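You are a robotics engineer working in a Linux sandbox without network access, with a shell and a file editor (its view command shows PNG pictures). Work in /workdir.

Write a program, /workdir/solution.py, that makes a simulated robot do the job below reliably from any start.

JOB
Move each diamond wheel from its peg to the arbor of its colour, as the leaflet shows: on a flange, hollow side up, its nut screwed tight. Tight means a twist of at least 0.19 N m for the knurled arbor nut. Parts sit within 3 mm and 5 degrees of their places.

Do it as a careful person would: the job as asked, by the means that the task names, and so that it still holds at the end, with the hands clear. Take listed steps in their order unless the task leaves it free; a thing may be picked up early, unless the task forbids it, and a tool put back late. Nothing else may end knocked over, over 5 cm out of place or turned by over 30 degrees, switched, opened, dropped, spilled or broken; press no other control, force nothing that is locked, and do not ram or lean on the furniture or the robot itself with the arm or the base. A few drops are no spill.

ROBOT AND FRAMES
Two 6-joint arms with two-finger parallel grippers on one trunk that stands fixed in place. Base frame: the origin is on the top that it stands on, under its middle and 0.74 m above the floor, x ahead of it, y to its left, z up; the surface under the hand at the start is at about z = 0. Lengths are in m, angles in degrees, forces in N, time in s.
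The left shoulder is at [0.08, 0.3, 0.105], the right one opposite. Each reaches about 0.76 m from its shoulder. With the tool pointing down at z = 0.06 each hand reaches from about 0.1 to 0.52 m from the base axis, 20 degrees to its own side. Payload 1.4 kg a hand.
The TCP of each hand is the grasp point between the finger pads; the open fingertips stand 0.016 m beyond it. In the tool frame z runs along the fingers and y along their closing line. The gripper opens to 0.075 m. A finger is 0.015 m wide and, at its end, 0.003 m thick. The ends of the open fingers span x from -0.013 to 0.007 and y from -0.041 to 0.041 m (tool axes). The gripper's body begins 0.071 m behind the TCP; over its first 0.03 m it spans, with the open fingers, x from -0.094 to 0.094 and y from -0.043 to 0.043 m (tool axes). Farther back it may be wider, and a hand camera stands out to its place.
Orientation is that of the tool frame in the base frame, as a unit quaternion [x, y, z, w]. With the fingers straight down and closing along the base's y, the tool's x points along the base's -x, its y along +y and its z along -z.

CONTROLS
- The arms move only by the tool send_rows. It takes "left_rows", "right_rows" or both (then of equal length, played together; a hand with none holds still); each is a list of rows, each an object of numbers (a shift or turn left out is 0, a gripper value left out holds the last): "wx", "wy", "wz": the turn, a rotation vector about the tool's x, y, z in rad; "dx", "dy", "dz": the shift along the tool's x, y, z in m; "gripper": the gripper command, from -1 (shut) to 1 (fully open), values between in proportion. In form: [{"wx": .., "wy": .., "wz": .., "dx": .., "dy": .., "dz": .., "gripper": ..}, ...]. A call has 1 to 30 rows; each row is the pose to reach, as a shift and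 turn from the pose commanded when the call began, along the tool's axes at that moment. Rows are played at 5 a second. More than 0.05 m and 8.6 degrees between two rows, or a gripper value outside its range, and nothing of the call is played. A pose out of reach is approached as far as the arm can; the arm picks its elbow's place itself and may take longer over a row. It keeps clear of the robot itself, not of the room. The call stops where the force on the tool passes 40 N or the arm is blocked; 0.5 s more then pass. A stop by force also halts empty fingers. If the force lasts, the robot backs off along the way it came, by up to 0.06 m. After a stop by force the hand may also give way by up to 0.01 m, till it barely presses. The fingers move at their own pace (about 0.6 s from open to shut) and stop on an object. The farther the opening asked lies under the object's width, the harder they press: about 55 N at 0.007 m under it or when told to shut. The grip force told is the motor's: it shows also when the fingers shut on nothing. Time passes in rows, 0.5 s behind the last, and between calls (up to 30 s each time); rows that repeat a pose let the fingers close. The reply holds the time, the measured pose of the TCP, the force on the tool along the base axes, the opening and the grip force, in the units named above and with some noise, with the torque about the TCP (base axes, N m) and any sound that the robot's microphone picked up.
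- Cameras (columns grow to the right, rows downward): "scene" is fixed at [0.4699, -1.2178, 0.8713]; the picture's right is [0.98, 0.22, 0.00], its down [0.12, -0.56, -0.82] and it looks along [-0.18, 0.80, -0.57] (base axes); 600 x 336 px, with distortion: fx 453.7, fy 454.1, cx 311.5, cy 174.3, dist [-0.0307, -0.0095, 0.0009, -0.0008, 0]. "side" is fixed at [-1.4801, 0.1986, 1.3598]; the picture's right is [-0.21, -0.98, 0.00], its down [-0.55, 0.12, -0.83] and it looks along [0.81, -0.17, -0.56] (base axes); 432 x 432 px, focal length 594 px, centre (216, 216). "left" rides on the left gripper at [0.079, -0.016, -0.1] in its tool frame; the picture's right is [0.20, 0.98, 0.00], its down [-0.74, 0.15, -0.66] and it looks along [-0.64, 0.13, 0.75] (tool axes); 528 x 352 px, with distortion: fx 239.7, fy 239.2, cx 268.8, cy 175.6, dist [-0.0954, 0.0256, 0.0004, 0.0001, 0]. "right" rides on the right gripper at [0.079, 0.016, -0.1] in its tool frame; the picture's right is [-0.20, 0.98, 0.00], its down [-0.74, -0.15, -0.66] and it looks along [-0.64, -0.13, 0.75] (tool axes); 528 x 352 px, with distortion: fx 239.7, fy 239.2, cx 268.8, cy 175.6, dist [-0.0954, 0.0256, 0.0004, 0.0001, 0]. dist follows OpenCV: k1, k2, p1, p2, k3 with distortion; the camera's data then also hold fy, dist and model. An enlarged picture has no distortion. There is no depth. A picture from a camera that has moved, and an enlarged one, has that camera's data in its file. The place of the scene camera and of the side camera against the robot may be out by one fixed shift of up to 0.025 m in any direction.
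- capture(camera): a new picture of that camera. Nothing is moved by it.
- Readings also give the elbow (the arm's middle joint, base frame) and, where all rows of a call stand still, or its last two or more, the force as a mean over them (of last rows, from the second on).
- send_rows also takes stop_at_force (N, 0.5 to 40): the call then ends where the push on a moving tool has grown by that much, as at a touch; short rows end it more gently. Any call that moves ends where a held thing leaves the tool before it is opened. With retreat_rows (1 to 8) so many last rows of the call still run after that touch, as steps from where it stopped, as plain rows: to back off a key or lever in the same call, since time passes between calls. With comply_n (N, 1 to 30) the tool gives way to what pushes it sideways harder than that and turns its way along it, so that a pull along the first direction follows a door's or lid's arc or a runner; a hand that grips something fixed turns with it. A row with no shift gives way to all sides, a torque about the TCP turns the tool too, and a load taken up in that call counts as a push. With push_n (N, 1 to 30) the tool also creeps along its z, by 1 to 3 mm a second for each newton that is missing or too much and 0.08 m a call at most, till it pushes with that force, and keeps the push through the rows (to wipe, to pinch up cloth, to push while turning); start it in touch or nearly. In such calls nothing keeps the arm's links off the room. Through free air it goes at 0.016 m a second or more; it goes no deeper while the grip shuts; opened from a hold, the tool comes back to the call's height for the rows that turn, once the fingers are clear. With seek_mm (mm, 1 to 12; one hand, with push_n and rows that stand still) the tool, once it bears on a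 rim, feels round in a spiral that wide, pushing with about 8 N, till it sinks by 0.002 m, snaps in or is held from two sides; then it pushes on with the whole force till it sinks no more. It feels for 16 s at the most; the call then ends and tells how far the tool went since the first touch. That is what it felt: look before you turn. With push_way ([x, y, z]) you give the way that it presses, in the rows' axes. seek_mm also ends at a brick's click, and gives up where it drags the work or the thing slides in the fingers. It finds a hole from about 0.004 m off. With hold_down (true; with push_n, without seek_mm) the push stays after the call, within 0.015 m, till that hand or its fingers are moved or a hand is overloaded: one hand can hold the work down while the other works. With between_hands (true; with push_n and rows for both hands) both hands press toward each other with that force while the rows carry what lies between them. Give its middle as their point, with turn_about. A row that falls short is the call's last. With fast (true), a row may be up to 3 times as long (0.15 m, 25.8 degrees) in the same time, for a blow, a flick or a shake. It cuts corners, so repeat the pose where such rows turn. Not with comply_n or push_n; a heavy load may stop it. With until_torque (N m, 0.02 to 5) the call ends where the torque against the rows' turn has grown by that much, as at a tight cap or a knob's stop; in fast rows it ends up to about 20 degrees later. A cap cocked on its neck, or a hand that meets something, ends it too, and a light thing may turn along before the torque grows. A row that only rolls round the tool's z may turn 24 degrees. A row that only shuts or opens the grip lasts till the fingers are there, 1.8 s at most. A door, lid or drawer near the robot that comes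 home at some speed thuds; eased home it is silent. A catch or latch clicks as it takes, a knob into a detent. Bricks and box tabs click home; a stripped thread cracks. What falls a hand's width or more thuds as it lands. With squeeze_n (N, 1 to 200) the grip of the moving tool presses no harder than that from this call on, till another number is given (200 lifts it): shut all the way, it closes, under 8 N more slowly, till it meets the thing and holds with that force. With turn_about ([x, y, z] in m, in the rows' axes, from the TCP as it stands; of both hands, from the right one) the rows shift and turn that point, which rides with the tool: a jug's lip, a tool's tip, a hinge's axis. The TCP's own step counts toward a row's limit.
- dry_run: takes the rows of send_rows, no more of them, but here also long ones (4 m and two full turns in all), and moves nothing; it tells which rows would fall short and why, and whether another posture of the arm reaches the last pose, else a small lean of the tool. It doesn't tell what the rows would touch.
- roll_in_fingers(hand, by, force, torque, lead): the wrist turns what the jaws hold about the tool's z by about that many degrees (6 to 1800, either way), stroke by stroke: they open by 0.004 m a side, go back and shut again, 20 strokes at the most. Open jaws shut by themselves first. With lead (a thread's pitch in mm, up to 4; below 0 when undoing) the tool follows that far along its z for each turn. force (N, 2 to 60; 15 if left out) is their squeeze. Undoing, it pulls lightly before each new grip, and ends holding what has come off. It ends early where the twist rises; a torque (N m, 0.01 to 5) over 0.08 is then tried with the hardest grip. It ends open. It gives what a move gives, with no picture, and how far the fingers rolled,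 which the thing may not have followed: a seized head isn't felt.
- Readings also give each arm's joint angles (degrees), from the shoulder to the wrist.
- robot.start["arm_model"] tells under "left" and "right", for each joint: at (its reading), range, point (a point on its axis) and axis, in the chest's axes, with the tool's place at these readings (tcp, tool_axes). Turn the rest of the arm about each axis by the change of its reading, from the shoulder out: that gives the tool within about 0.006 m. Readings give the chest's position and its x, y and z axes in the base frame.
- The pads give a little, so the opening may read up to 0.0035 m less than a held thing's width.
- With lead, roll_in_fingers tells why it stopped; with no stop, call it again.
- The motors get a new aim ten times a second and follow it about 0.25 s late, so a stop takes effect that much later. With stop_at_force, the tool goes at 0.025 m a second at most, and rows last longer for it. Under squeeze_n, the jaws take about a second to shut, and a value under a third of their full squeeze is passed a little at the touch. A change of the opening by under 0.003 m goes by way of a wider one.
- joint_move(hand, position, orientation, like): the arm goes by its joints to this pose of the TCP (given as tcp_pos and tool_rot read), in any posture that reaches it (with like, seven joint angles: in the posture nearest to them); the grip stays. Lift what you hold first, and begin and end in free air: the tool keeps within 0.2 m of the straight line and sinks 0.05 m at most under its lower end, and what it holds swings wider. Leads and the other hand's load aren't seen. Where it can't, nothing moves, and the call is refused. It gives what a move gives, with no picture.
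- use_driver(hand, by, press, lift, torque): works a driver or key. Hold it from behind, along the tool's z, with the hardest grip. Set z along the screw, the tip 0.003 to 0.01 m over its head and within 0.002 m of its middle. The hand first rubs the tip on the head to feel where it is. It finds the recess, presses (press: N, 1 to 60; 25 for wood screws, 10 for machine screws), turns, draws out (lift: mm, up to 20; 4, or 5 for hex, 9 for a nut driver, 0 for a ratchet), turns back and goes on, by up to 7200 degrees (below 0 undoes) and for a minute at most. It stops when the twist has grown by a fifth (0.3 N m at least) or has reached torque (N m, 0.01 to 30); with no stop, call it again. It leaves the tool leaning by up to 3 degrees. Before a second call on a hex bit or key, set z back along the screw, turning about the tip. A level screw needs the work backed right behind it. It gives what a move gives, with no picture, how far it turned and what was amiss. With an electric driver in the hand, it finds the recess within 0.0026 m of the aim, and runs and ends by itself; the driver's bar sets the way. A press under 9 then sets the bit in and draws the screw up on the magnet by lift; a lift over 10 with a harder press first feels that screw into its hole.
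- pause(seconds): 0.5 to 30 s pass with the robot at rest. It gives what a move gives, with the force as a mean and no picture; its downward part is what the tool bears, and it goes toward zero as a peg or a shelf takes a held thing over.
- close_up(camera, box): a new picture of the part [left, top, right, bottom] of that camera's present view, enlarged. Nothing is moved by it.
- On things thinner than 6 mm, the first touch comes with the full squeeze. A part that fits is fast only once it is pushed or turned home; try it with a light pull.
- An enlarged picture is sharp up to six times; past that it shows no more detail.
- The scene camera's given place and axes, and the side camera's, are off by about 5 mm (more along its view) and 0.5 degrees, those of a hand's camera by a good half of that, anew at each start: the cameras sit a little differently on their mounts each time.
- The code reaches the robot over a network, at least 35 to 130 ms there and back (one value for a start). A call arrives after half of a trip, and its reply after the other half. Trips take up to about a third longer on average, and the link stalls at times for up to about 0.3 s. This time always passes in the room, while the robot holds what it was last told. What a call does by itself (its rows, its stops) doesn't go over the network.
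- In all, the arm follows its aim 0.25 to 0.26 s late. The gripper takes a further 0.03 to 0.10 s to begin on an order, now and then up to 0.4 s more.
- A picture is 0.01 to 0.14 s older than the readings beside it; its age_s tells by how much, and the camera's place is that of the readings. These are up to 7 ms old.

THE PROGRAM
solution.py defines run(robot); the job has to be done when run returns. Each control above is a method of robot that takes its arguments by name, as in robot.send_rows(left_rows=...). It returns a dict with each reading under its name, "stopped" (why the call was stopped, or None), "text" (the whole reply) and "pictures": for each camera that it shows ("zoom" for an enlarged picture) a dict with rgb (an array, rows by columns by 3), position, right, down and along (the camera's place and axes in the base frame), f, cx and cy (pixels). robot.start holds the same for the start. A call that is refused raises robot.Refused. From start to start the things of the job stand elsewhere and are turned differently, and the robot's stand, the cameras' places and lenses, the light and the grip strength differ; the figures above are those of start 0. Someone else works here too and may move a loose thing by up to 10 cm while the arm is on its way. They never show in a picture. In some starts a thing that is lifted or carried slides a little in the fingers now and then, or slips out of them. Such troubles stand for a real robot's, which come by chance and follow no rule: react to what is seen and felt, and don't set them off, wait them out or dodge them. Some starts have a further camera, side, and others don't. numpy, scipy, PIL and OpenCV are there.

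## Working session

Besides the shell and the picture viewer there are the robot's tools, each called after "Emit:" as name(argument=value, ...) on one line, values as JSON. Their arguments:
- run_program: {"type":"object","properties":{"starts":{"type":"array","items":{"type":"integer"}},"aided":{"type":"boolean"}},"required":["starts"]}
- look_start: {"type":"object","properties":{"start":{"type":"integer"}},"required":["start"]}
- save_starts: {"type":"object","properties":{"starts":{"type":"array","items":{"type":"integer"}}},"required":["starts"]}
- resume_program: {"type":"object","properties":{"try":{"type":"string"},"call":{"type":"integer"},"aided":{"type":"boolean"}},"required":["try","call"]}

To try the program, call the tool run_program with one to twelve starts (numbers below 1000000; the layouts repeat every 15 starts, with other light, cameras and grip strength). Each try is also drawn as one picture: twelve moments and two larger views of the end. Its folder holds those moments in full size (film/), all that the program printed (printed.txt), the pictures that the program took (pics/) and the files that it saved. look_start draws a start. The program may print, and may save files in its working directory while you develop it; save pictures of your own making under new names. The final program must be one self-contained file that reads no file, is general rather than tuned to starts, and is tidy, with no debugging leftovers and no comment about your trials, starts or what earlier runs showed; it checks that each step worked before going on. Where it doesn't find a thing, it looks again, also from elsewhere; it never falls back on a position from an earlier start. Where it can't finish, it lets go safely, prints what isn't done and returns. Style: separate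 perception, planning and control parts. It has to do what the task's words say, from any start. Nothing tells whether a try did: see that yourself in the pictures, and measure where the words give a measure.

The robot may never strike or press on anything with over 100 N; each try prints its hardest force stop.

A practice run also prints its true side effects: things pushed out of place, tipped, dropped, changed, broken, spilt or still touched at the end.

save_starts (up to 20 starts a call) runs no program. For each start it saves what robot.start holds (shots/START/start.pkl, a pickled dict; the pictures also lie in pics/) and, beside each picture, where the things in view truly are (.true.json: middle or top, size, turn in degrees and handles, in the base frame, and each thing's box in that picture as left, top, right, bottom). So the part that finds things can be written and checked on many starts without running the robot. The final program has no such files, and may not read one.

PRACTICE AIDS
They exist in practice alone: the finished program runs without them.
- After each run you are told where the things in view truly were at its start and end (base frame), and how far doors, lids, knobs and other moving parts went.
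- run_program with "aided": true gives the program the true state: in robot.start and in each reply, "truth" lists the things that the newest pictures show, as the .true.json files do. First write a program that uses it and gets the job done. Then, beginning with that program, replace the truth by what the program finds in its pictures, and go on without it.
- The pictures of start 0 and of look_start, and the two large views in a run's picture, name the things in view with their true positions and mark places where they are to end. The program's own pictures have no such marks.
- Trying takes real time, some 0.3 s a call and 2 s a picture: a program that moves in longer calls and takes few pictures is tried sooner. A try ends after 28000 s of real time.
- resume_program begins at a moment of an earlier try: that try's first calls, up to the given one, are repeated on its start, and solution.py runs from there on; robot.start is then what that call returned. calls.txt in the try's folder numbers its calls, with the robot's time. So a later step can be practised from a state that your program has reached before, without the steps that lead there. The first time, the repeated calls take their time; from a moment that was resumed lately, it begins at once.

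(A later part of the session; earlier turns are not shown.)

```bash
cd /workdir; mkdir -p v; cat > mont.py <<'E'
import pickle,numpy as np,cv2,sys
def sheet(ims,cols,name,scale=1):
    h=max(i.shape[0] for i in ims);w=max(i.shape[1] for i in ims)
    rows=(len(ims)+cols-1)//cols
    S=np.zeros((rows*h,cols*w,3),np.uint8)
    for k,i in enumerate(ims):
        S[k//cols*h:k//cols*h+i.shape[0],k%cols*w:k%cols*w+i.shape[1]]=i
    if scale!=1:S=cv2.resize(S,None,fx=scale,fy=scale,interpolation=cv2.INTER_CUBIC if scale>1 else cv2.INTER_AREA)
    cv2.imwrite(name,S[...,::-1])
if __name__=='__main__':
    ims=[]
    for s in range(15):
        st=pickle.load(open(f'shots/{s}/start.pkl','rb'))
        im=st['pictures']['scene']['rgb'].copy()
        cv2.putText(im,str(s),(5,25),0,0.8,(255,0,0),2)
        ims.append(im)
        print(s,{c:(p['rgb'].shape,np.round(p['position'],2).tolist(),p['f']) for c,p in st['pictures'].items() if c in('scene','side')},st['left_tcp_pos'],st['right_tcp_pos'],st['chest position'])
    sheet(ims[:6],2,'v/a.png',1.4);sheet(ims[6:12],2,'v/b.png',1.4);sheet(ims[12:],2,'v/c.png',1.4)
E
python3 mont.py; python3 -c "
import json
for s in range(15):
    d={}
    for c in ['scene','side','left','right']:
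        for t in json.load(open(f'shots/{s}/pics/000_{c}.true.json'))['things']:
            d[(t['name'],tuple(t['centre']))]=t
    print('---',s)
    for k in sorted(d): t=d[k];print(t['name'],t['centre'],t['size'],t['yaw'],t['tilt'],t['foot_top_z'],{a:b for a,b in t.items() if a not in('name','centre','size','yaw','tilt','foot_top_z','box')})
"
```

```text
0 {'scene': ((336, 600, 3), [0.47, -1.22, 0.87], 453.7), 'side': ((432, 432, 3), [-1.48, 0.2, 1.36], 593.5)} [0.3091, 0.2919, 0.1797] [0.3994, -0.2936, 0.1222] [-0.0001, -0.0001, 0.1052]
1 {'scene': ((336, 600, 3), [-0.2, 0.05, 0.85], 413.8), 'side': ((432, 432, 3), [-0.66, 0.19, 1.42], 593.5)} [0.3078, 0.2926, 0.1339] [0.4002, -0.2933, 0.1224] [-0.0001, -0.0001, 0.105]
2 {'scene': ((336, 600, 3), [-0.06, 0.31, 0.84], 351.3), 'side': ((432, 432, 3), [-1.33, 0.18, 1.57], 593.5)} [0.2994, 0.2416, 0.1341] [0.3993, -0.2925, 0.1329] [0.0001, -0.0, 0.105]
3 {'scene': ((336, 600, 3), [-0.92, 0.17, 1.3], 453.7), 'side': ((432, 432, 3), [-0.44, 0.03, 0.73], 381.5)} [0.3102, 0.2924, 0.1805] [0.4006, -0.2916, 0.1224] [-0.0001, -0.0001, 0.105]
4 {'scene': ((336, 600, 3), [-0.59, 0.19, 0.94], 453.7), 'side': ((432, 432, 3), [0.75, -1.38, 1.18], 593.5)} [0.2995, 0.2418, 0.1439] [0.3999, -0.2925, 0.1224] [0.0, -0.0001, 0.105]
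5 {'scene': ((336, 600, 3), [-0.74, 0.16, 0.84], 453.7), 'side': ((432, 432, 3), [-1.47, 0.39, 1.3], 593.5)} [0.3071, 0.2924, 0.1211] [0.3999, -0.2931, 0.1232] [-0.0002, 0.0001, 0.1052]
6 {'scene': ((336, 600, 3), [0.43, -0.87, 0.82], 417.9), 'side': ((432, 432, 3), [-0.39, 0.18, 0.65], 357.1)} [0.2997, 0.242, 0.1422] [0.1774, -0.528, 0.122] [0.0, 0.0001, 0.105]
7 {'scene': ((336, 600, 3), [-0.15, 0.26, 0.78], 342.0), 'side': ((432, 432, 3), [-0.81, 0.2, 1.27], 593.5)} [0.308, 0.292, 0.116] [0.4011, -0.2918, 0.1224] [0.0, -0.0, 0.1049]
8 {'scene': ((336, 600, 3), [0.86, -0.31, 0.86], 341.9), 'side': ((432, 432, 3), [-0.96, 0.08, 1.26], 593.5)} [0.3092, 0.2915, 0.1802] [0.4015, -0.2929, 0.123] [0.0001, -0.0, 0.1051]
9 {'scene': ((336, 600, 3), [-0.38, -0.37, 0.77], 453.7), 'side': ((432, 432, 3), [-0.32, 1.48, 1.13], 593.5)} [0.3986, 0.2925, 0.1157] [0.3998, -0.2939, 0.1227] [0.0, 0.0, 0.105]
10 {'scene': ((336, 600, 3), [0.36, -0.94, 0.69], 418.2), 'side': ((432, 432, 3), [-0.72, 0.08, 0.89], 552.0)} [0.2995, 0.2414, 0.1227] [0.3987, -0.2923, 0.1274] [0.0, -0.0001, 0.1051]
11 {'scene': ((336, 600, 3), [-0.78, 0.1, 0.81], 453.7), 'side': ((432, 432, 3), [-0.89, 0.67, 1.01], 593.5)} [0.3093, 0.2931, 0.1793] [0.4003, -0.2943, 0.1231] [0.0001, -0.0001, 0.1049]
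12 {'scene': ((336, 600, 3), [-0.41, -0.37, 0.9], 453.7), 'side': ((432, 432, 3), [0.18, 1.21, 1.13], 511.8)} [0.3993, 0.2922, 0.1161] [0.3998, -0.293, 0.1224] [-0.0001, 0.0, 0.1051]
13 {'scene': ((336, 600, 3), [-0.34, 0.18, 0.71], 453.7), 'side': ((432, 432, 3), [0.91, -0.26, 0.85], 441.6)} [0.3053, 0.2935, 0.1448] [0.4004, -0.2932, 0.1219] [0.0001, 0.0001, 0.1049]
14 {'scene': ((336, 600, 3), [-0.72, 0.32, 0.85], 453.7), 'side': ((432, 432, 3), [-1.16, -0.05, 1.07], 593.5)} [0.3078, 0.2922, 0.1313] [0.3991, -0.293, 0.1232] [-0.0, 0.0, 0.1051]
--- 0
backing flange [0.117, -0.043, 0.007] [0.05, 0.05, 0.014] 101.0 0 [0.0, 0.014] {}
backing flange [0.142, -0.189, 0.007] [0.05, 0.05, 0.014] 21.0 0 [0.0, 0.014] {}
backing flange [0.295, 0.209, 0.007] [0.05, 0.05, 0.014] 123.0 0 [0.0, 0.014] {}
blue diamond wheel [0.322, 0.004, 0.038] [0.075, 0.075, 0.028] -45.0 0 [0.024, 0.052] {}
clamp disc [0.643, -0.481, 0.013] [0.115, 0.115, 0.026] -5.0 0 [0.0, 0.026] {}
green diamond wheel [0.414, -0.088, 0.038] [0.075, 0.075, 0.028] -45.0 0 [0.024, 0.052] {}
grinding segment [0.695, -0.613, 0.049] [0.018, 0.05, 0.085] 45.0 0 [0.006, 0.091] {}
grinding segment [0.722, -0.586, 0.049] [0.018, 0.05, 0.085] 45.0 0 [0.006, 0.091] {}
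grinding segment [0.75, -0.558, 0.049] [0.018, 0.05, 0.085] 45.0 0 [0.006, 0.091] {}
knurled arbor nut [0.231, -0.302, 0.022] [0.038, 0.038, 0.044] 4.0 0 [0.0, 0.044] {}
knurled arbor nut [0.454, -0.438, 0.022] [0.038, 0.038, 0.044] -40.0 0 [0.0, 0.044] {}
knurled arbor nut [0.591, -0.288, 0.022] [0.038, 0.038, 0.044] 117.0 0 [0.0, 0.044] {}
red diamond wheel [0.506, -0.18, 0.038] [0.075, 0.075, 0.028] -45.0 0 [0.024, 0.052] {}
wheel magazine leaflet [0.541, 0.04, 0.133] [0.42, 0.193, 0.265] -46.0 0 [0.0, 0.265] {}
--- 1
backing flange [0.102, 0.039, 0.007] [0.05, 0.05, 0.014] -13.0 0 [0.0, 0.014] {}
backing flange [0.195, 0.177, 0.007] [0.05, 0.05, 0.014] -77.0 0 [0.0, 0.014] {}
backing flange [0.378, 0.241, 0.007] [0.05, 0.05, 0.014] -52.0 0 [0.0, 0.014] {}
blue diamond wheel [0.357, 0.039, 0.038] [0.075, 0.075, 0.028] -45.0 0 [0.024, 0.052] {}
clamp disc [0.679, -0.445, 0.013] [0.115, 0.115, 0.026] -5.0 0 [0.0, 0.026] {}
green diamond wheel [0.449, -0.053, 0.038] [0.075, 0.075, 0.028] -45.0 0 [0.024, 0.052] {}
grinding segment [0.73, -0.578, 0.049] [0.018, 0.05, 0.085] 45.0 0 [0.006, 0.091] {}
grinding segment [0.758, -0.55, 0.049] [0.018, 0.05, 0.085] 45.0 0 [0.006, 0.091] {}
knurled arbor nut [0.318, -0.301, 0.022] [0.038, 0.038, 0.044] 102.0 0 [0.0, 0.044] {}
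knurled arbor nut [0.509, -0.216, 0.022] [0.038, 0.038, 0.044] 140.0 0 [0.0, 0.044] {}
knurled arbor nut [0.622, -0.262, 0.022] [0.038, 0.038, 0.044] 162.0 0 [0.0, 0.044] {}
red diamond wheel [0.541, -0.145, 0.038] [0.075, 0.075, 0.028] -45.0 0 [0.024, 0.052] {}
wheel magazine leaflet [0.603, 0.018, 0.133] [0.42, 0.193, 0.265] -47.0 0 [0.0, 0.265] {}
--- 2
backing flange [0.061, 0.134, 0.007] [0.05, 0.05, 0.014] 172.0 0 [0.0, 0.014] {}
backing flange [0.109, 0.032, 0.007] [0.05, 0.05, 0.014] 135.0 0 [0.0, 0.014] {}
backing flange [0.145, -0.199, 0.007] [0.05, 0.05, 0.014] 21.0 0 [0.0, 0.014] {}
blue diamond wheel [0.357, 0.039, 0.038] [0.075, 0.075, 0.028] -45.0 0 [0.024, 0.052] {}
clamp disc [0.679, -0.445, 0.013] [0.115, 0.115, 0.026] -5.0 0 [0.0, 0.026] {}
green diamond wheel [0.449, -0.053, 0.038] [0.075, 0.075, 0.028] -45.0 0 [0.024, 0.052] {}
grinding segment [0.73, -0.578, 0.049] [0.018, 0.05, 0.085] 45.0 0 [0.006, 0.091] {}
knurled arbor nut [0.231, -0.297, 0.022] [0.038, 0.038, 0.044] 84.0 0 [0.0, 0.044] {}
knurled arbor nut [0.379, -0.418, 0.022] [0.038, 0.038, 0.044] -180.0 0 [0.0, 0.044] {}
knurled arbor nut [0.616, -0.311, 0.022] [0.038, 0.038, 0.044] 155.0 0 [0.0, 0.044] {}
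red diamond wheel [0.541, -0.145, 0.038] [0.075, 0.075, 0.028] -45.0 0 [0.024, 0.052] {}
wheel magazine leaflet [0.559, 0.088, 0.133] [0.42, 0.193, 0.265] -42.0 0 [0.0, 0.265] {}
--- 3
backing flange [0.124, -0.013, 0.007] [0.05, 0.05, 0.014] 104.0 0 [0.0, 0.014] {}
backing flange [0.251, 0.243, 0.007] [0.05, 0.05, 0.014] -150.0 0 [0.0, 0.014] {}
backing flange [0.338, 0.208, 0.007] [0.05, 0.05, 0.014] 78.0 0 [0.0, 0.014] {}
blue diamond wheel [0.322, 0.004, 0.038] [0.075, 0.075, 0.028] -45.0 0 [0.024, 0.052] {}
clamp disc [0.643, -0.481, 0.013] [0.115, 0.115, 0.026] -5.0 0 [0.0, 0.026] {}
green diamond wheel [0.414, -0.088, 0.038] [0.075, 0.075, 0.028] -45.0 0 [0.024, 0.052] {}
grinding segment [0.695, -0.613, 0.049] [0.018, 0.05, 0.085] 45.0 0 [0.006, 0.091] {}
grinding segment [0.722, -0.586, 0.049] [0.018, 0.05, 0.085] 45.0 0 [0.006, 0.091] {}
grinding segment [0.75, -0.558, 0.049] [0.018, 0.05, 0.085] 45.0 0 [0.006, 0.091] {}
knurled arbor nut [0.202, -0.235, 0.022] [0.038, 0.038, 0.044] 137.0 0 [0.0, 0.044] {}
knurled arbor nut [0.3, -0.457, 0.022] [0.038, 0.038, 0.044] -110.0 0 [0.0, 0.044] {}
knurled arbor nut [0.623, -0.304, 0.022] [0.038, 0.038, 0.044] 166.0 0 [0.0, 0.044] {}
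red diamond wheel [0.506, -0.18, 0.038] [0.075, 0.075, 0.028] -45.0 0 [0.024, 0.052] {}
wheel magazine leaflet [0.542, 0.023, 0.133] [0.42, 0.193, 0.265] -47.0 0 [0.0, 0.265] {}
--- 4
backing flange [0.17, 0.116, 0.007] [0.05, 0.05, 0.014] -54.0 0 [0.0, 0.014] {}
backing flange [0.198, 0.03, 0.007] [0.05, 0.05, 0.014] 3.0 0 [0.0, 0.014] {}
backing flange [0.23, -0.236, 0.007] [0.05, 0.05, 0.014] -160.0 0 [0.0, 0.014] {}
blue diamond wheel [0.322, 0.004, 0.038] [0.075, 0.075, 0.028] -45.0 0 [0.024, 0.052] {}
clamp disc [0.643, -0.481, 0.013] [0.115, 0.115, 0.026] -5.0 0 [0.0, 0.026] {}
green diamond wheel [0.414, -0.088, 0.038] [0.075, 0.075, 0.028] -45.0 0 [0.024, 0.052] {}
grinding segment [0.695, -0.613, 0.049] [0.018, 0.05, 0.085] 45.0 0 [0.006, 0.091] {}
grinding segment [0.722, -0.586, 0.049] [0.018, 0.05, 0.085] 45.0 0 [0.006, 0.091] {}
grinding segment [0.75, -0.558, 0.049] [0.018, 0.05, 0.085] 45.0 0 [0.006, 0.091] {}
knurled arbor nut [0.571, -0.35, 0.022] [0.038, 0.038, 0.044] 53.0 0 [0.0, 0.044] {}
knurled arbor nut [0.581, -0.273, 0.022] [0.038, 0.038, 0.044] -133.0 0 [0.0, 0.044] {}
knurled arbor nut [0.666, -0.23, 0.022] [0.038, 0.038, 0.044] -82.0 0 [0.0, 0.044] {}
red diamond wheel [0.505, -0.179, 0.038] [0.075, 0.075, 0.028] -45.0 0 [0.024, 0.052] {}
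wheel magazine leaflet [0.551, 0.049, 0.133] [0.42, 0.193, 0.265] -45.0 0 [0.0, 0.265] {}
--- 5
backing flange [0.073, 0.132, 0.007] [0.05, 0.05, 0.014] -176.0 0 [0.0, 0.014] {}
backing flange [0.117, -0.084, 0.007] [0.05, 0.05, 0.014] -151.0 0 [0.0, 0.014] {}
backing flange [0.368, 0.209, 0.007] [0.05, 0.05, 0.014] 85.0 0 [0.0, 0.014] {}
blue diamond wheel [0.357, 0.039, 0.038] [0.075, 0.075, 0.028] -45.0 0 [0.024, 0.052] {}
clamp disc [0.679, -0.445, 0.013] [0.115, 0.115, 0.026] -5.0 0 [0.0, 0.026] {}
green diamond wheel [0.449, -0.053, 0.038] [0.075, 0.075, 0.028] -45.0 0 [0.024, 0.052] {}
grinding segment [0.73, -0.578, 0.049] [0.018, 0.05, 0.085] 45.0 0 [0.006, 0.091] {}
knurled arbor nut [0.242, -0.296, 0.022] [0.038, 0.038, 0.044] 49.0 0 [0.0, 0.044] {}
knurled arbor nut [0.537, -0.315, 0.022] [0.038, 0.038, 0.044] 24.0 0 [0.0, 0.044] {}
knurled arbor nut [0.623, -0.328, 0.022] [0.038, 0.038, 0.044] 36.0 0 [0.0, 0.044] {}
red diamond wheel [0.541, -0.145, 0.038] [0.075, 0.075, 0.028] -45.0 0 [0.024, 0.052] {}
wheel magazine leaflet [0.606, 0.042, 0.133] [0.42, 0.193, 0.265] -44.0 0 [0.0, 0.265] {}
--- 6
backing flange [0.138, -0.242, 0.007] [0.05, 0.05, 0.014] -63.0 0 [0.0, 0.014] {}
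backing flange [0.188, 0.035, 0.007] [0.05, 0.05, 0.014] -134.0 0 [0.0, 0.014] {}
backing flange [0.237, 0.167, 0.007] [0.05, 0.05, 0.014] -16.0 0 [0.0, 0.014] {}
blue diamond wheel [0.322, 0.004, 0.038] [0.075, 0.075, 0.028] -45.0 0 [0.024, 0.052] {}
green diamond wheel [0.414, -0.088, 0.038] [0.075, 0.075, 0.028] -45.0 0 [0.024, 0.052] {}
knurled arbor nut [0.247, -0.447, 0.022] [0.038, 0.038, 0.044] -91.0 0 [0.0, 0.044] {}
knurled arbor nut [0.57, -0.367, 0.022] [0.038, 0.038, 0.044] 83.0 0 [0.0, 0.044] {}
knurled arbor nut [0.656, -0.314, 0.022] [0.038, 0.038, 0.044] 136.0 0 [0.0, 0.044] {}
red diamond wheel [0.506, -0.18, 0.038] [0.075, 0.075, 0.028] -45.0 0 [0.024, 0.052] {}
wheel magazine leaflet [0.55, 0.032, 0.133] [0.42, 0.193, 0.265] -48.0 0 [0.0, 0.265] {}
--- 7
backing flange [0.148, 0.008, 0.007] [0.05, 0.05, 0.014] -160.0 0 [0.0, 0.014] {}
backing flange [0.159, 0.125, 0.007] [0.05, 0.05, 0.014] 158.0 0 [0.0, 0.014] {}
backing flange [0.308, 0.157, 0.007] [0.05, 0.05, 0.014] -42.0 0 [0.0, 0.014] {}
blue diamond wheel [0.357, 0.039, 0.038] [0.075, 0.075, 0.028] -45.0 0 [0.024, 0.052] {}
clamp disc [0.679, -0.445, 0.013] [0.115, 0.115, 0.026] -5.0 0 [0.0, 0.026] {}
green diamond wheel [0.449, -0.053, 0.038] [0.075, 0.075, 0.028] -45.0 0 [0.024, 0.052] {}
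grinding segment [0.73, -0.578, 0.049] [0.018, 0.05, 0.085] 45.0 0 [0.006, 0.091] {}
grinding segment [0.758, -0.55, 0.049] [0.018, 0.05, 0.085] 45.0 0 [0.006, 0.091] {}
knurled arbor nut [0.351, -0.354, 0.022] [0.038, 0.038, 0.044] 55.0 0 [0.0, 0.044] {}
knurled arbor nut [0.586, -0.26, 0.022] [0.038, 0.038, 0.044] 47.0 0 [0.0, 0.044] {}
knurled arbor nut [0.73, -0.264, 0.022] [0.038, 0.038, 0.044] -34.0 0 [0.0, 0.044] {}
red diamond wheel [0.541, -0.145, 0.038] [0.075, 0.075, 0.028] -45.0 0 [0.024, 0.052] {}
wheel magazine leaflet [0.592, 0.075, 0.133] [0.42, 0.193, 0.265] -45.0 0 [0.0, 0.265] {}
--- 8
backing flange [0.07, -0.097, 0.007] [0.05, 0.05, 0.014] -141.0 0 [0.0, 0.014] {}
backing flange [0.182, 0.044, 0.007] [0.05, 0.05, 0.014] 139.0 0 [0.0, 0.014] {}
backing flange [0.207, 0.151, 0.007] [0.05, 0.05, 0.014] -178.0 0 [0.0, 0.014] {}
blue diamond wheel [0.322, 0.004, 0.038] [0.075, 0.075, 0.028] -45.0 0 [0.024, 0.052] {}
clamp disc [0.643, -0.481, 0.013] [0.115, 0.115, 0.026] -5.0 0 [0.0, 0.026] {}
green diamond wheel [0.414, -0.088, 0.038] [0.075, 0.075, 0.028] -45.0 0 [0.024, 0.052] {}
grinding segment [0.695, -0.613, 0.049] [0.018, 0.05, 0.085] 45.0 0 [0.006, 0.091] {}
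grinding segment [0.722, -0.586, 0.049] [0.018, 0.05, 0.085] 45.0 0 [0.006, 0.091] {}
grinding segment [0.75, -0.558, 0.049] [0.018, 0.05, 0.085] 45.0 0 [0.006, 0.091] {}
knurled arbor nut [0.389, -0.458, 0.022] [0.038, 0.038, 0.044] -5.0 0 [0.0, 0.044] {}
knurled arbor nut [0.532, -0.3, 0.022] [0.038, 0.038, 0.044] -19.0 0 [0.0, 0.044] {}
knurled arbor nut [0.678, -0.204, 0.022] [0.038, 0.038, 0.044] -139.0 0 [0.0, 0.044] {}
red diamond wheel [0.506, -0.18, 0.038] [0.075, 0.075, 0.028] -45.0 0 [0.024, 0.052] {}
wheel magazine leaflet [0.521, 0.05, 0.133] [0.42, 0.193, 0.265] -47.0 0 [0.0, 0.265] {}
--- 9
backing flange [0.087, 0.545, 0.007] [0.05, 0.05, 0.014] -145.0 0 [0.0, 0.014] {}
backing flange [0.185, 0.557, 0.007] [0.05, 0.05, 0.014] 33.0 0 [0.0, 0.014] {}
backing flange [0.315, 0.284, 0.007] [0.05, 0.05, 0.014] -12.0 0 [0.0, 0.014] {}
blue diamond wheel [0.38, 0.425, 0.038] [0.075, 0.075, 0.028] -90.0 0 [0.024, 0.052] {}
green diamond wheel [0.38, 0.295, 0.038] [0.075, 0.075, 0.028] -90.0 0 [0.024, 0.052] {}
grinding segment [0.246, -0.275, 0.049] [0.018, 0.05, 0.085] 0.0 0 [0.006, 0.091] {}
grinding segment [0.285, -0.275, 0.049] [0.018, 0.05, 0.085] 0.0 0 [0.006, 0.091] {}
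grinding segment [0.324, -0.275, 0.049] [0.018, 0.05, 0.085] 0.0 0 [0.006, 0.091] {}
grinding segment [0.363, -0.275, 0.049] [0.018, 0.05, 0.085] 0.0 0 [0.006, 0.091] {}
grinding segment [0.402, -0.275, 0.049] [0.018, 0.05, 0.085] 0.0 0 [0.006, 0.091] {}
knurled arbor nut [0.097, 0.091, 0.022] [0.038, 0.038, 0.044] 101.0 0 [0.0, 0.044] {}
knurled arbor nut [0.154, 0.19, 0.022] [0.038, 0.038, 0.044] 159.0 0 [0.0, 0.044] {}
knurled arbor nut [0.489, -0.043, 0.022] [0.038, 0.038, 0.044] 13.0 0 [0.0, 0.044] {}
red diamond wheel [0.38, 0.165, 0.038] [0.075, 0.075, 0.028] -90.0 0 [0.024, 0.052] {}
segment holder [0.305, -0.275, 0.011] [0.08, 0.244, 0.022] -90.0 0 [0.0, 0.022] {}
wheel magazine leaflet [0.548, 0.345, 0.133] [0.42, 0.193, 0.265] -91.0 0 [0.0, 0.265] {}
--- 10
backing flange [0.11, -0.019, 0.007] [0.05, 0.05, 0.014] -15.0 0 [0.0, 0.014] {}
backing flange [0.143, -0.145, 0.007] [0.05, 0.05, 0.014] -176.0 0 [0.0, 0.014] {}
backing flange [0.2, 0.182, 0.007] [0.05, 0.05, 0.014] 158.0 0 [0.0, 0.014] {}
blue diamond wheel [0.322, 0.004, 0.038] [0.075, 0.075, 0.028] -45.0 0 [0.024, 0.052] {}
clamp disc [0.643, -0.481, 0.013] [0.115, 0.115, 0.026] -5.0 0 [0.0, 0.026] {}
green diamond wheel [0.414, -0.088, 0.038] [0.075, 0.075, 0.028] -45.0 0 [0.024, 0.052] {}
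grinding segment [0.695, -0.613, 0.049] [0.018, 0.05, 0.085] 45.0 0 [0.006, 0.091] {}
knurled arbor nut [0.239, -0.286, 0.022] [0.038, 0.038, 0.044] -133.0 0 [0.0, 0.044] {}
knurled arbor nut [0.497, -0.423, 0.022] [0.038, 0.038, 0.044] -10.0 0 [0.0, 0.044] {}
knurled arbor nut [0.619, -0.327, 0.022] [0.038, 0.038, 0.044] -89.0 0 [0.0, 0.044] {}
red diamond wheel [0.506, -0.18, 0.038] [0.075, 0.075, 0.028] -45.0 0 [0.024, 0.052] {}
wheel magazine leaflet [0.572, -0.004, 0.133] [0.42, 0.193, 0.265] -46.0 0 [0.0, 0.265] {}
--- 11
backing flange [0.048, 0.149, 0.007] [0.05, 0.05, 0.014] -99.0 0 [0.0, 0.014] {}
backing flange [0.133, 0.039, 0.007] [0.05, 0.05, 0.014] 119.0 0 [0.0, 0.014] {}
backing flange [0.144, -0.194, 0.007] [0.05, 0.05, 0.014] 15.0 0 [0.0, 0.014] {}
blue diamond wheel [0.286, 0.039, 0.038] [0.075, 0.075, 0.028] -45.0 0 [0.024, 0.052] {}
clamp disc [0.608, -0.445, 0.013] [0.115, 0.115, 0.026] -5.0 0 [0.0, 0.026] {}
green diamond wheel [0.378, -0.053, 0.038] [0.075, 0.075, 0.028] -45.0 0 [0.024, 0.052] {}
grinding segment [0.659, -0.578, 0.049] [0.018, 0.05, 0.085] 45.0 0 [0.006, 0.091] {}
grinding segment [0.687, -0.55, 0.049] [0.018, 0.05, 0.085] 45.0 0 [0.006, 0.091] {}
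grinding segment [0.77, -0.468, 0.049] [0.018, 0.05, 0.085] 45.0 0 [0.006, 0.091] {}
grinding segment [0.797, -0.44, 0.049] [0.018, 0.05, 0.085] 45.0 0 [0.006, 0.091] {}
knurled arbor nut [0.381, -0.371, 0.022] [0.038, 0.038, 0.044] 125.0 0 [0.0, 0.044] {}
knurled arbor nut [0.486, -0.336, 0.022] [0.038, 0.038, 0.044] 18.0 0 [0.0, 0.044] {}
knurled arbor nut [0.62, -0.261, 0.022] [0.038, 0.038, 0.044] -116.0 0 [0.0, 0.044] {}
red diamond wheel [0.47, -0.145, 0.038] [0.075, 0.075, 0.028] -45.0 0 [0.024, 0.052] {}
segment holder [0.728, -0.509, 0.011] [0.08, 0.244, 0.022] -45.0 0 [0.0, 0.022] {}
wheel magazine leaflet [0.517, 0.024, 0.133] [0.42, 0.193, 0.265] -45.0 0 [0.0, 0.265] {}
--- 12
backing flange [0.015, 0.467, 0.007] [0.05, 0.05, 0.014] -52.0 0 [0.0, 0.014] {}
backing flange [0.27, 0.549, 0.007] [0.05, 0.05, 0.014] -88.0 0 [0.0, 0.014] {}
backing flange [0.517, 0.588, 0.007] [0.05, 0.05, 0.014] 21.0 0 [0.0, 0.014] {}
blue diamond wheel [0.38, 0.425, 0.038] [0.075, 0.075, 0.028] -90.0 0 [0.024, 0.052] {}
green diamond wheel [0.38, 0.295, 0.038] [0.075, 0.075, 0.028] -90.0 0 [0.024, 0.052] {}
grinding segment [0.246, -0.275, 0.049] [0.018, 0.05, 0.085] 0.0 0 [0.006, 0.091] {}
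grinding segment [0.285, -0.275, 0.049] [0.018, 0.05, 0.085] 0.0 0 [0.006, 0.091] {}
grinding segment [0.324, -0.275, 0.049] [0.018, 0.05, 0.085] 0.0 0 [0.006, 0.091] {}
grinding segment [0.363, -0.275, 0.049] [0.018, 0.05, 0.085] 0.0 0 [0.006, 0.091] {}
grinding segment [0.402, -0.275, 0.049] [0.018, 0.05, 0.085] 0.0 0 [0.006, 0.091] {}
knurled arbor nut [0.308, 0.322, 0.022] [0.038, 0.038, 0.044] 89.0 0 [0.0, 0.044] {}
knurled arbor nut [0.322, 0.08, 0.022] [0.038, 0.038, 0.044] 55.0 0 [0.0, 0.044] {}
knurled arbor nut [0.482, 0.004, 0.022] [0.038, 0.038, 0.044] -36.0 0 [0.0, 0.044] {}
red diamond wheel [0.38, 0.165, 0.038] [0.075, 0.075, 0.028] -90.0 0 [0.024, 0.052] {}
segment holder [0.305, -0.275, 0.011] [0.08, 0.244, 0.022] -90.0 0 [0.0, 0.022] {}
wheel magazine leaflet [0.548, 0.311, 0.133] [0.42, 0.193, 0.265] -93.0 0 [0.0, 0.265] {}
--- 13
backing flange [0.15, 0.049, 0.007] [0.05, 0.05, 0.014] -106.0 0 [0.0, 0.014] {}
backing flange [0.229, -0.236, 0.007] [0.05, 0.05, 0.014] -172.0 0 [0.0, 0.014] {}
backing flange [0.264, 0.127, 0.007] [0.05, 0.05, 0.014] -139.0 0 [0.0, 0.014] {}
blue diamond wheel [0.357, 0.039, 0.038] [0.075, 0.075, 0.028] -45.0 0 [0.024, 0.052] {}
clamp disc [0.679, -0.445, 0.013] [0.115, 0.115, 0.026] -5.0 0 [0.0, 0.026] {}
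green diamond wheel [0.449, -0.053, 0.038] [0.075, 0.075, 0.028] -45.0 0 [0.024, 0.052] {}
grinding segment [0.73, -0.578, 0.049] [0.018, 0.05, 0.085] 45.0 0 [0.006, 0.091] {}
grinding segment [0.758, -0.55, 0.049] [0.018, 0.05, 0.085] 45.0 0 [0.006, 0.091] {}
knurled arbor nut [0.427, -0.373, 0.022] [0.038, 0.038, 0.044] -38.0 0 [0.0, 0.044] {}
knurled arbor nut [0.518, -0.365, 0.022] [0.038, 0.038, 0.044] -60.0 0 [0.0, 0.044] {}
knurled arbor nut [0.634, -0.28, 0.022] [0.038, 0.038, 0.044] 27.0 0 [0.0, 0.044] {}
red diamond wheel [0.54, -0.144, 0.038] [0.075, 0.075, 0.028] -44.0 0 [0.024, 0.052] {}
wheel magazine leaflet [0.572, 0.087, 0.133] [0.42, 0.193, 0.265] -43.0 0 [0.0, 0.265] {}
--- 14
backing flange [0.149, -0.143, 0.007] [0.05, 0.05, 0.014] -75.0 0 [0.0, 0.014] {}
backing flange [0.174, 0.218, 0.007] [0.05, 0.05, 0.014] 174.0 0 [0.0, 0.014] {}
backing flange [0.272, 0.247, 0.007] [0.05, 0.05, 0.014] -125.0 0 [0.0, 0.014] {}
blue diamond wheel [0.322, 0.074, 0.038] [0.075, 0.075, 0.028] -45.0 0 [0.024, 0.052] {}
clamp disc [0.643, -0.41, 0.013] [0.115, 0.115, 0.026] -5.0 0 [0.0, 0.026] {}
green diamond wheel [0.414, -0.018, 0.038] [0.075, 0.075, 0.028] -45.0 0 [0.024, 0.052] {}
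grinding segment [0.695, -0.543, 0.049] [0.018, 0.05, 0.085] 45.0 0 [0.006, 0.091] {}
grinding segment [0.722, -0.515, 0.049] [0.018, 0.05, 0.085] 45.0 0 [0.006, 0.091] {}
grinding segment [0.75, -0.488, 0.049] [0.018, 0.05, 0.085] 45.0 0 [0.006, 0.091] {}
grinding segment [0.805, -0.432, 0.049] [0.018, 0.05, 0.085] 45.0 0 [0.006, 0.091] {}
knurled arbor nut [0.267, -0.34, 0.022] [0.038, 0.038, 0.044] 124.0 0 [0.0, 0.044] {}
knurled arbor nut [0.296, -0.249, 0.022] [0.038, 0.038, 0.044] 69.0 0 [0.0, 0.044] {}
knurled arbor nut [0.565, -0.22, 0.022] [0.038, 0.038, 0.044] 33.0 0 [0.0, 0.044] {}
red diamond wheel [0.506, -0.11, 0.038] [0.075, 0.075, 0.028] -45.0 0 [0.024, 0.052] {}
segment holder [0.764, -0.474, 0.011] [0.08, 0.244, 0.022] -45.0 0 [0.0, 0.022] {}
wheel magazine leaflet [0.569, 0.074, 0.133] [0.42, 0.193, 0.265] -46.0 0 [0.0, 0.265] {}
```

View /workdir/v/a.png

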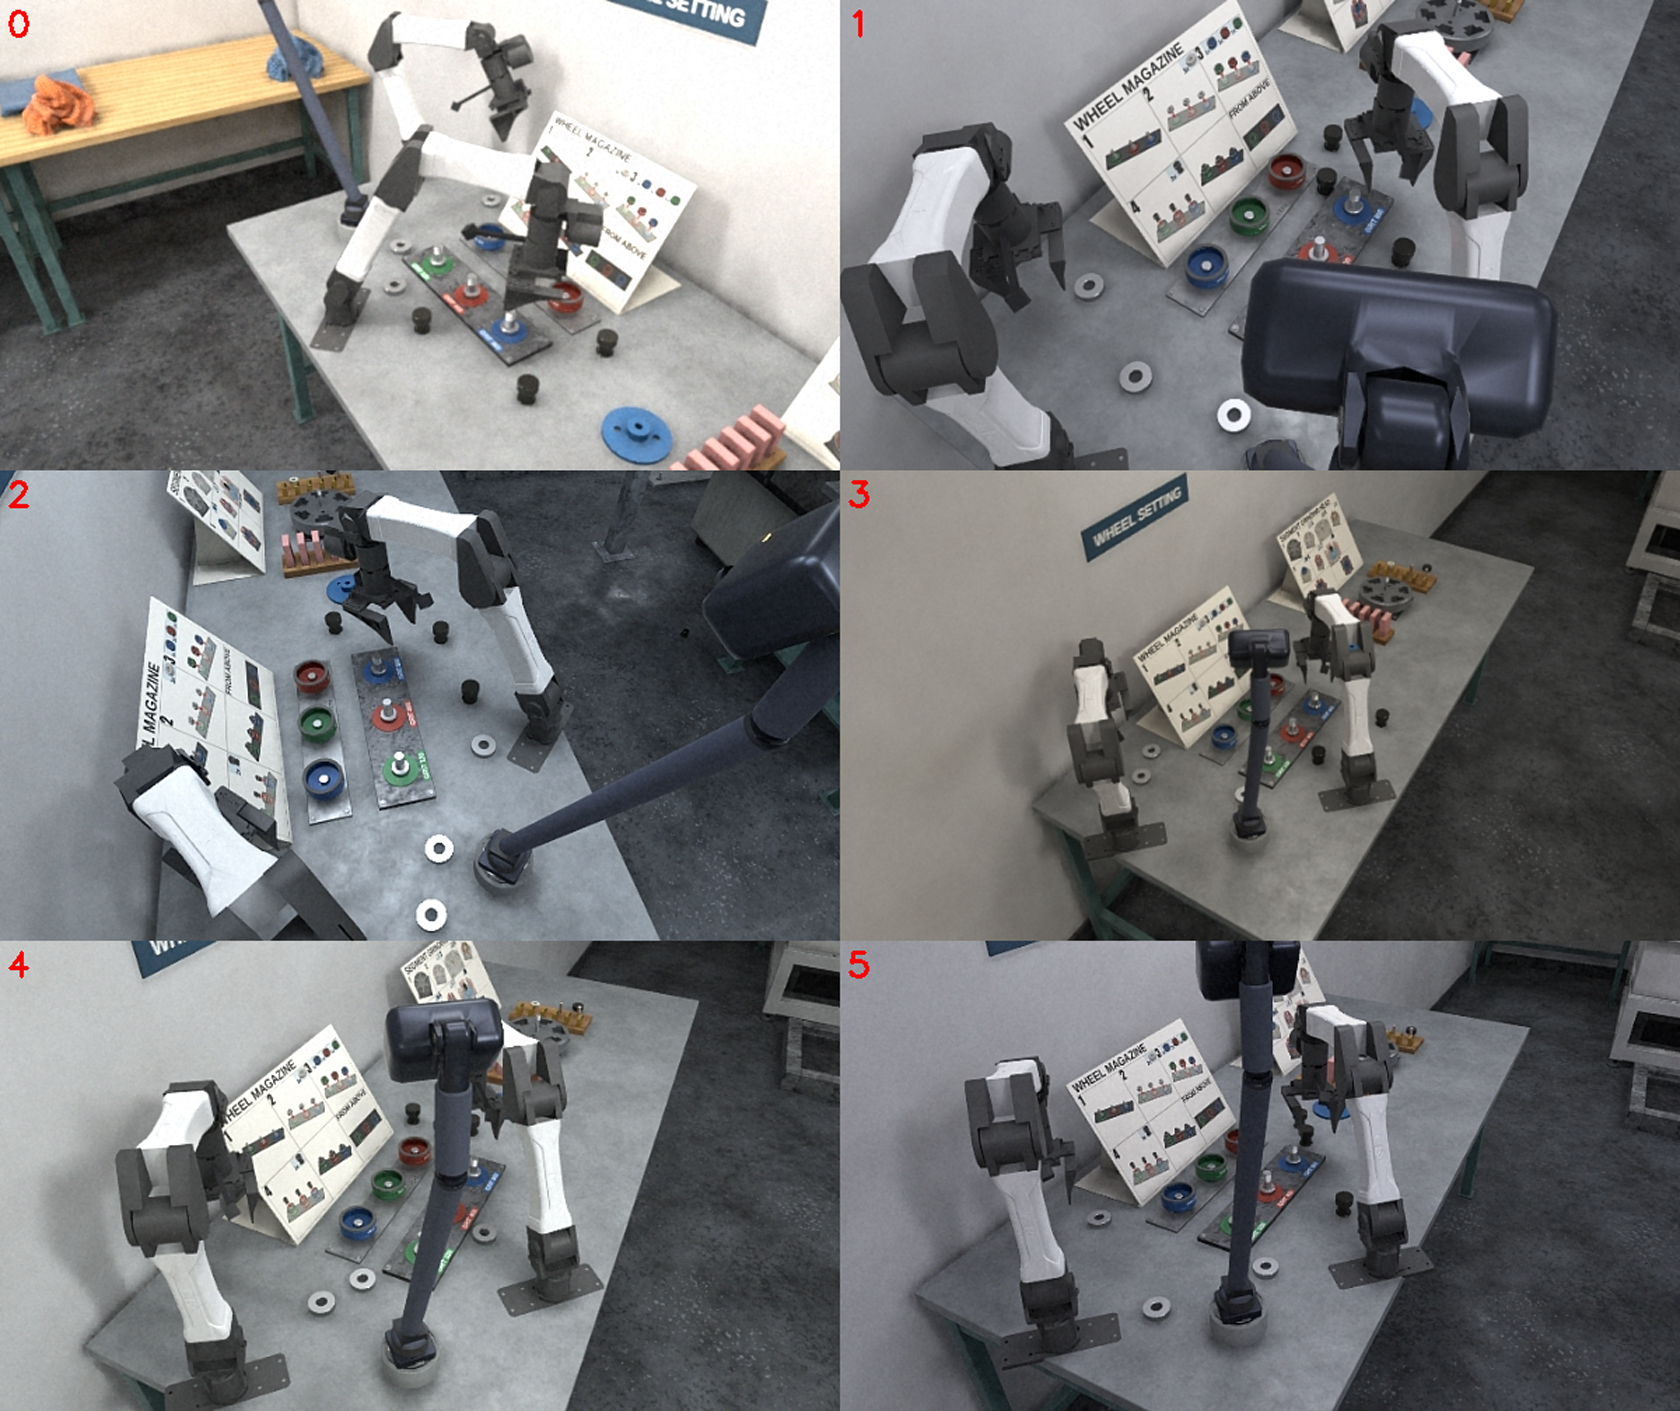

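View /workdir/v/b.png

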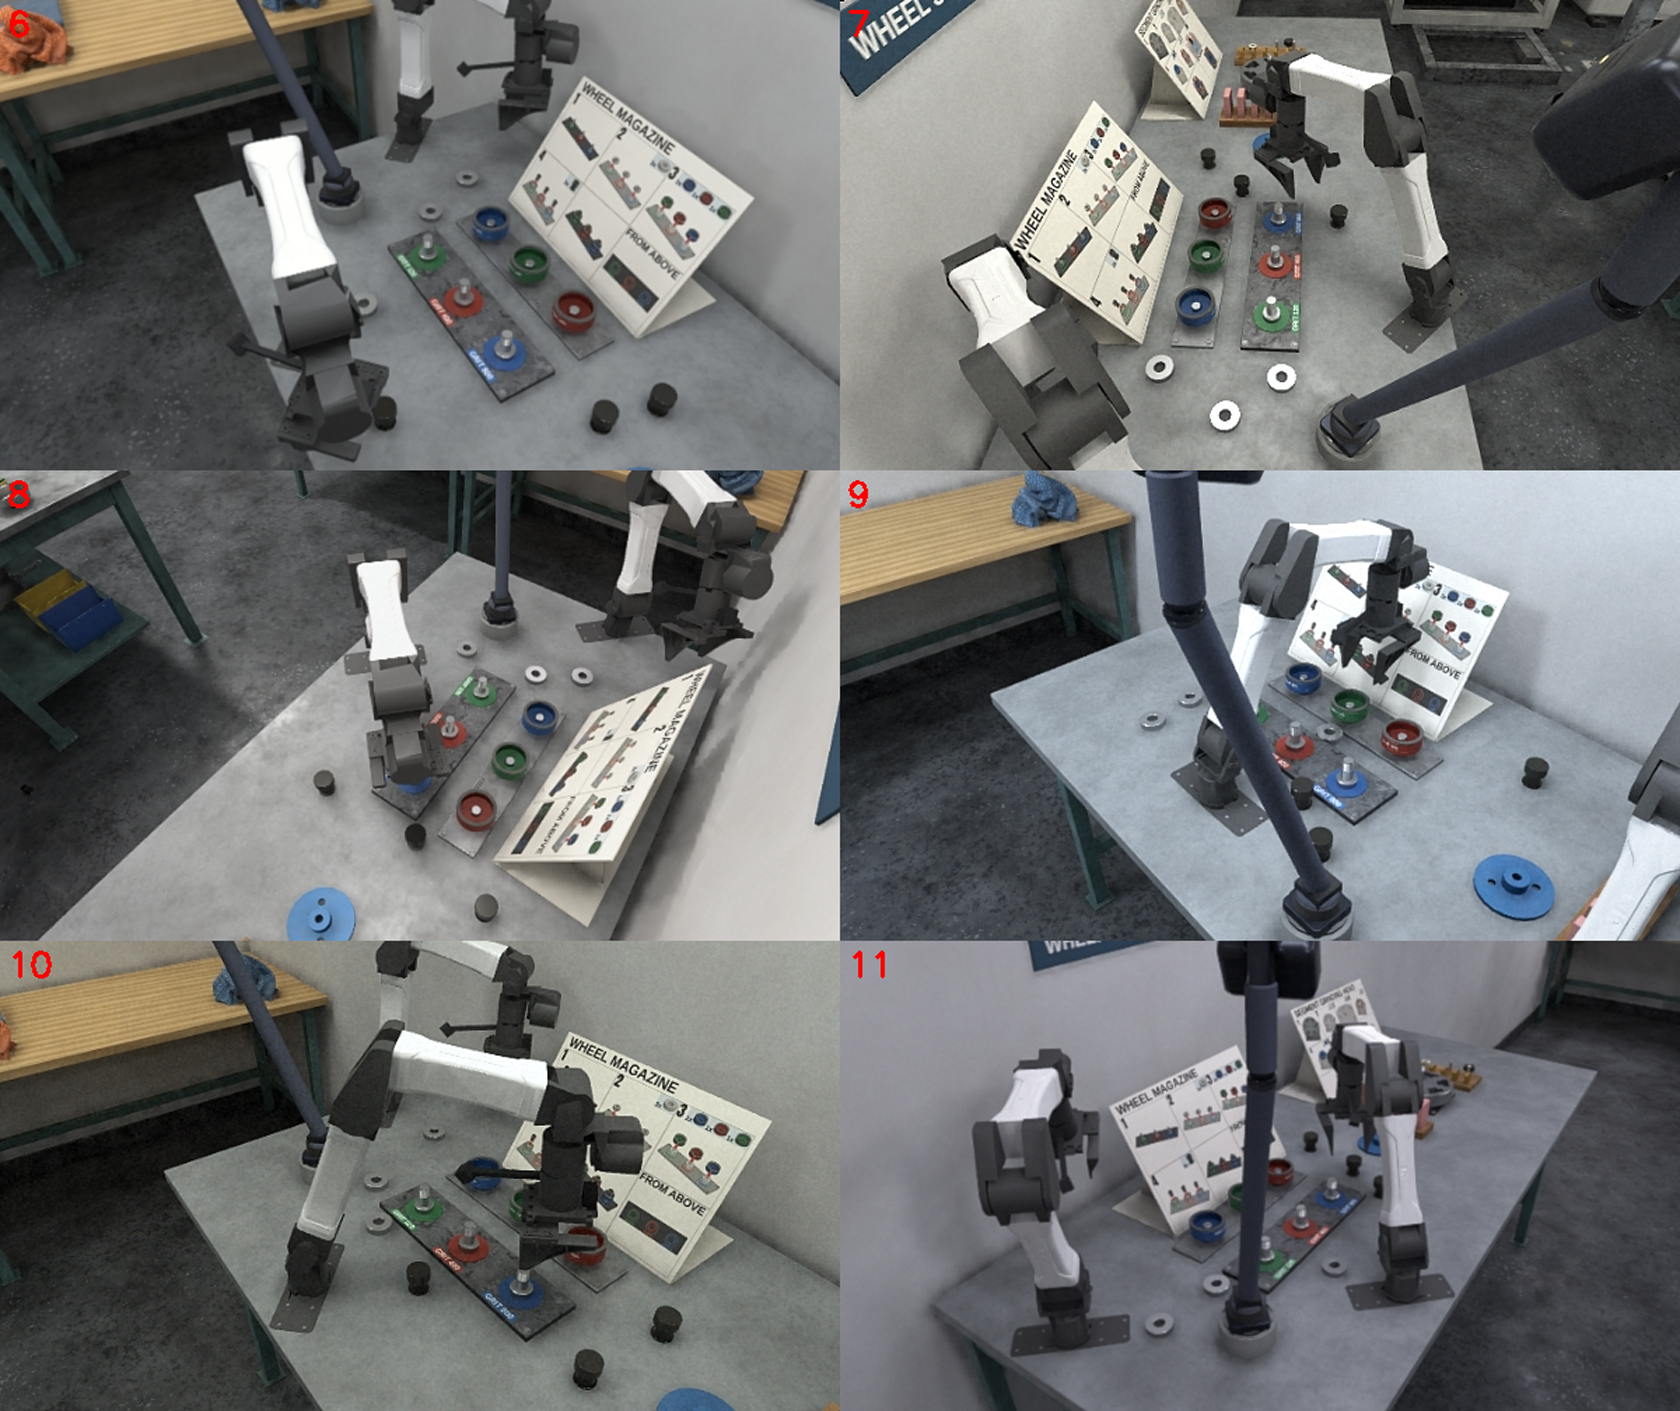

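View /workdir/v/c.png

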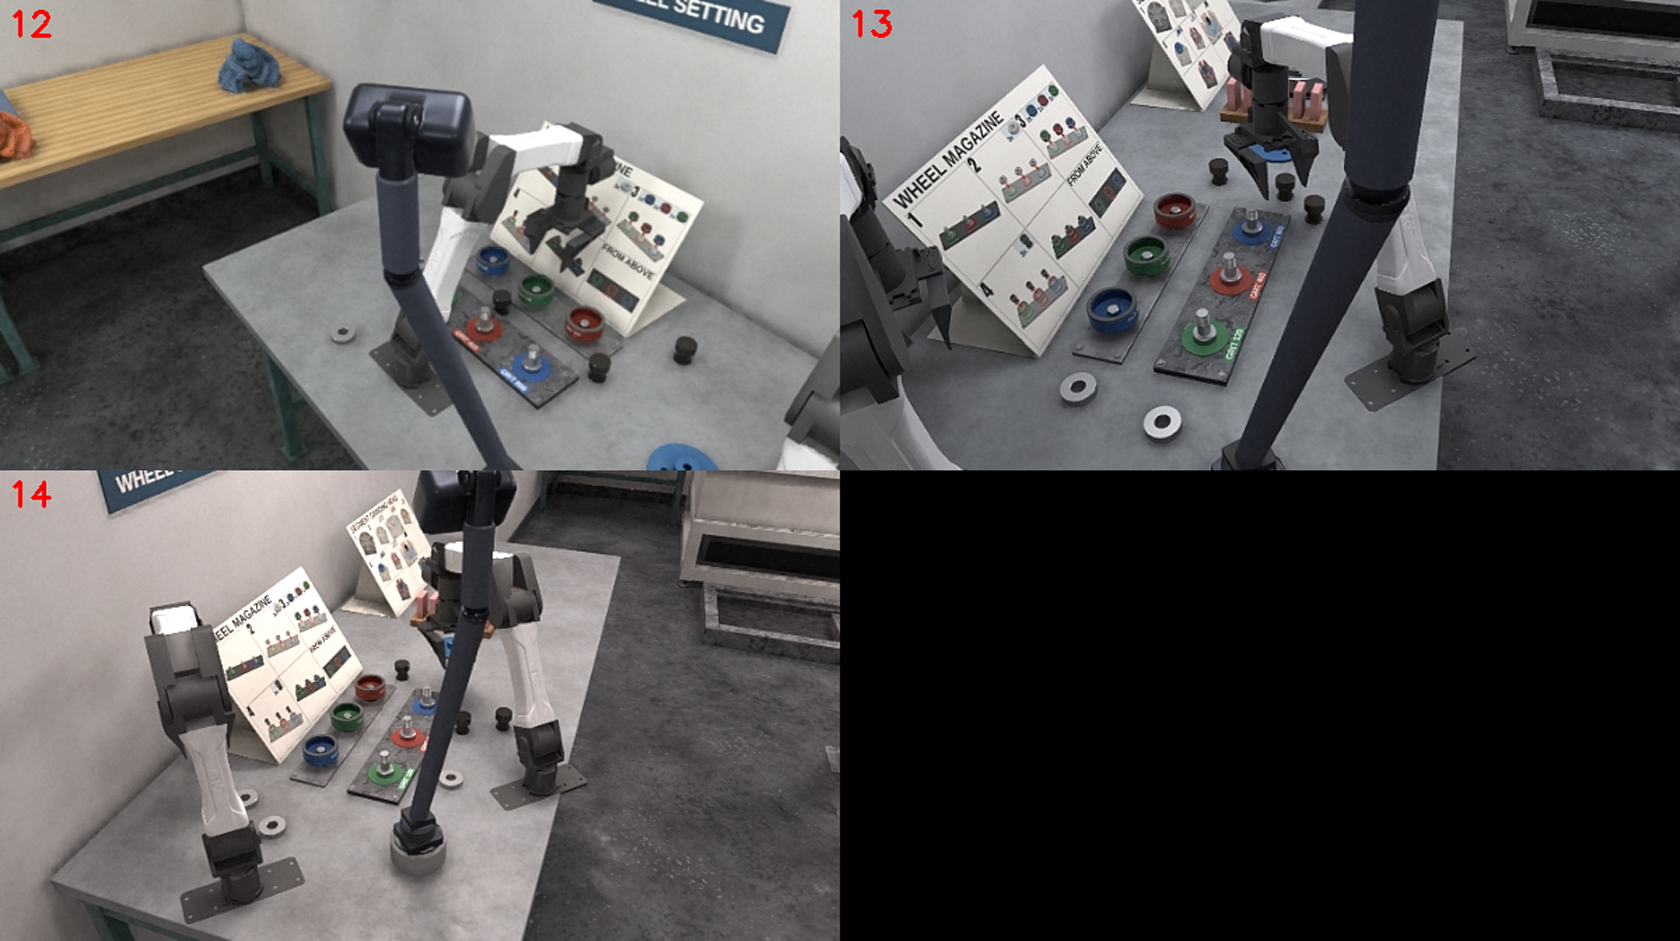

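```bash
cd /workdir; cat > solution.py <<'E'
import numpy as np, pickle
def run(robot):
    print([a for a in dir(robot) if not a.startswith('_')])
    print(robot.start.get('truth'))
    out=[]
    for box in [[20,40,230,260],[40,130,120,210],[80,110,160,190],[120,50,200,130],[90,160,170,240],[135,120,215,200],[160,190,240,270],[220,200,300,280],[205,120,285,200],[150,255,190,295],[210,280,250,320],[250,100,290,140]]:
        r=robot.close_up(camera='scene',box=box); out.append(r)
        print(r['text'], {k:v for k,v in r['pictures']['zoom'].items() if k!='rgb'}, r['pictures']['zoom']['rgb'].shape, list(r['pictures']))
    r=robot.capture(camera='right');print(r['text'],list(r.keys()))
E
```

```text
(no output)
```

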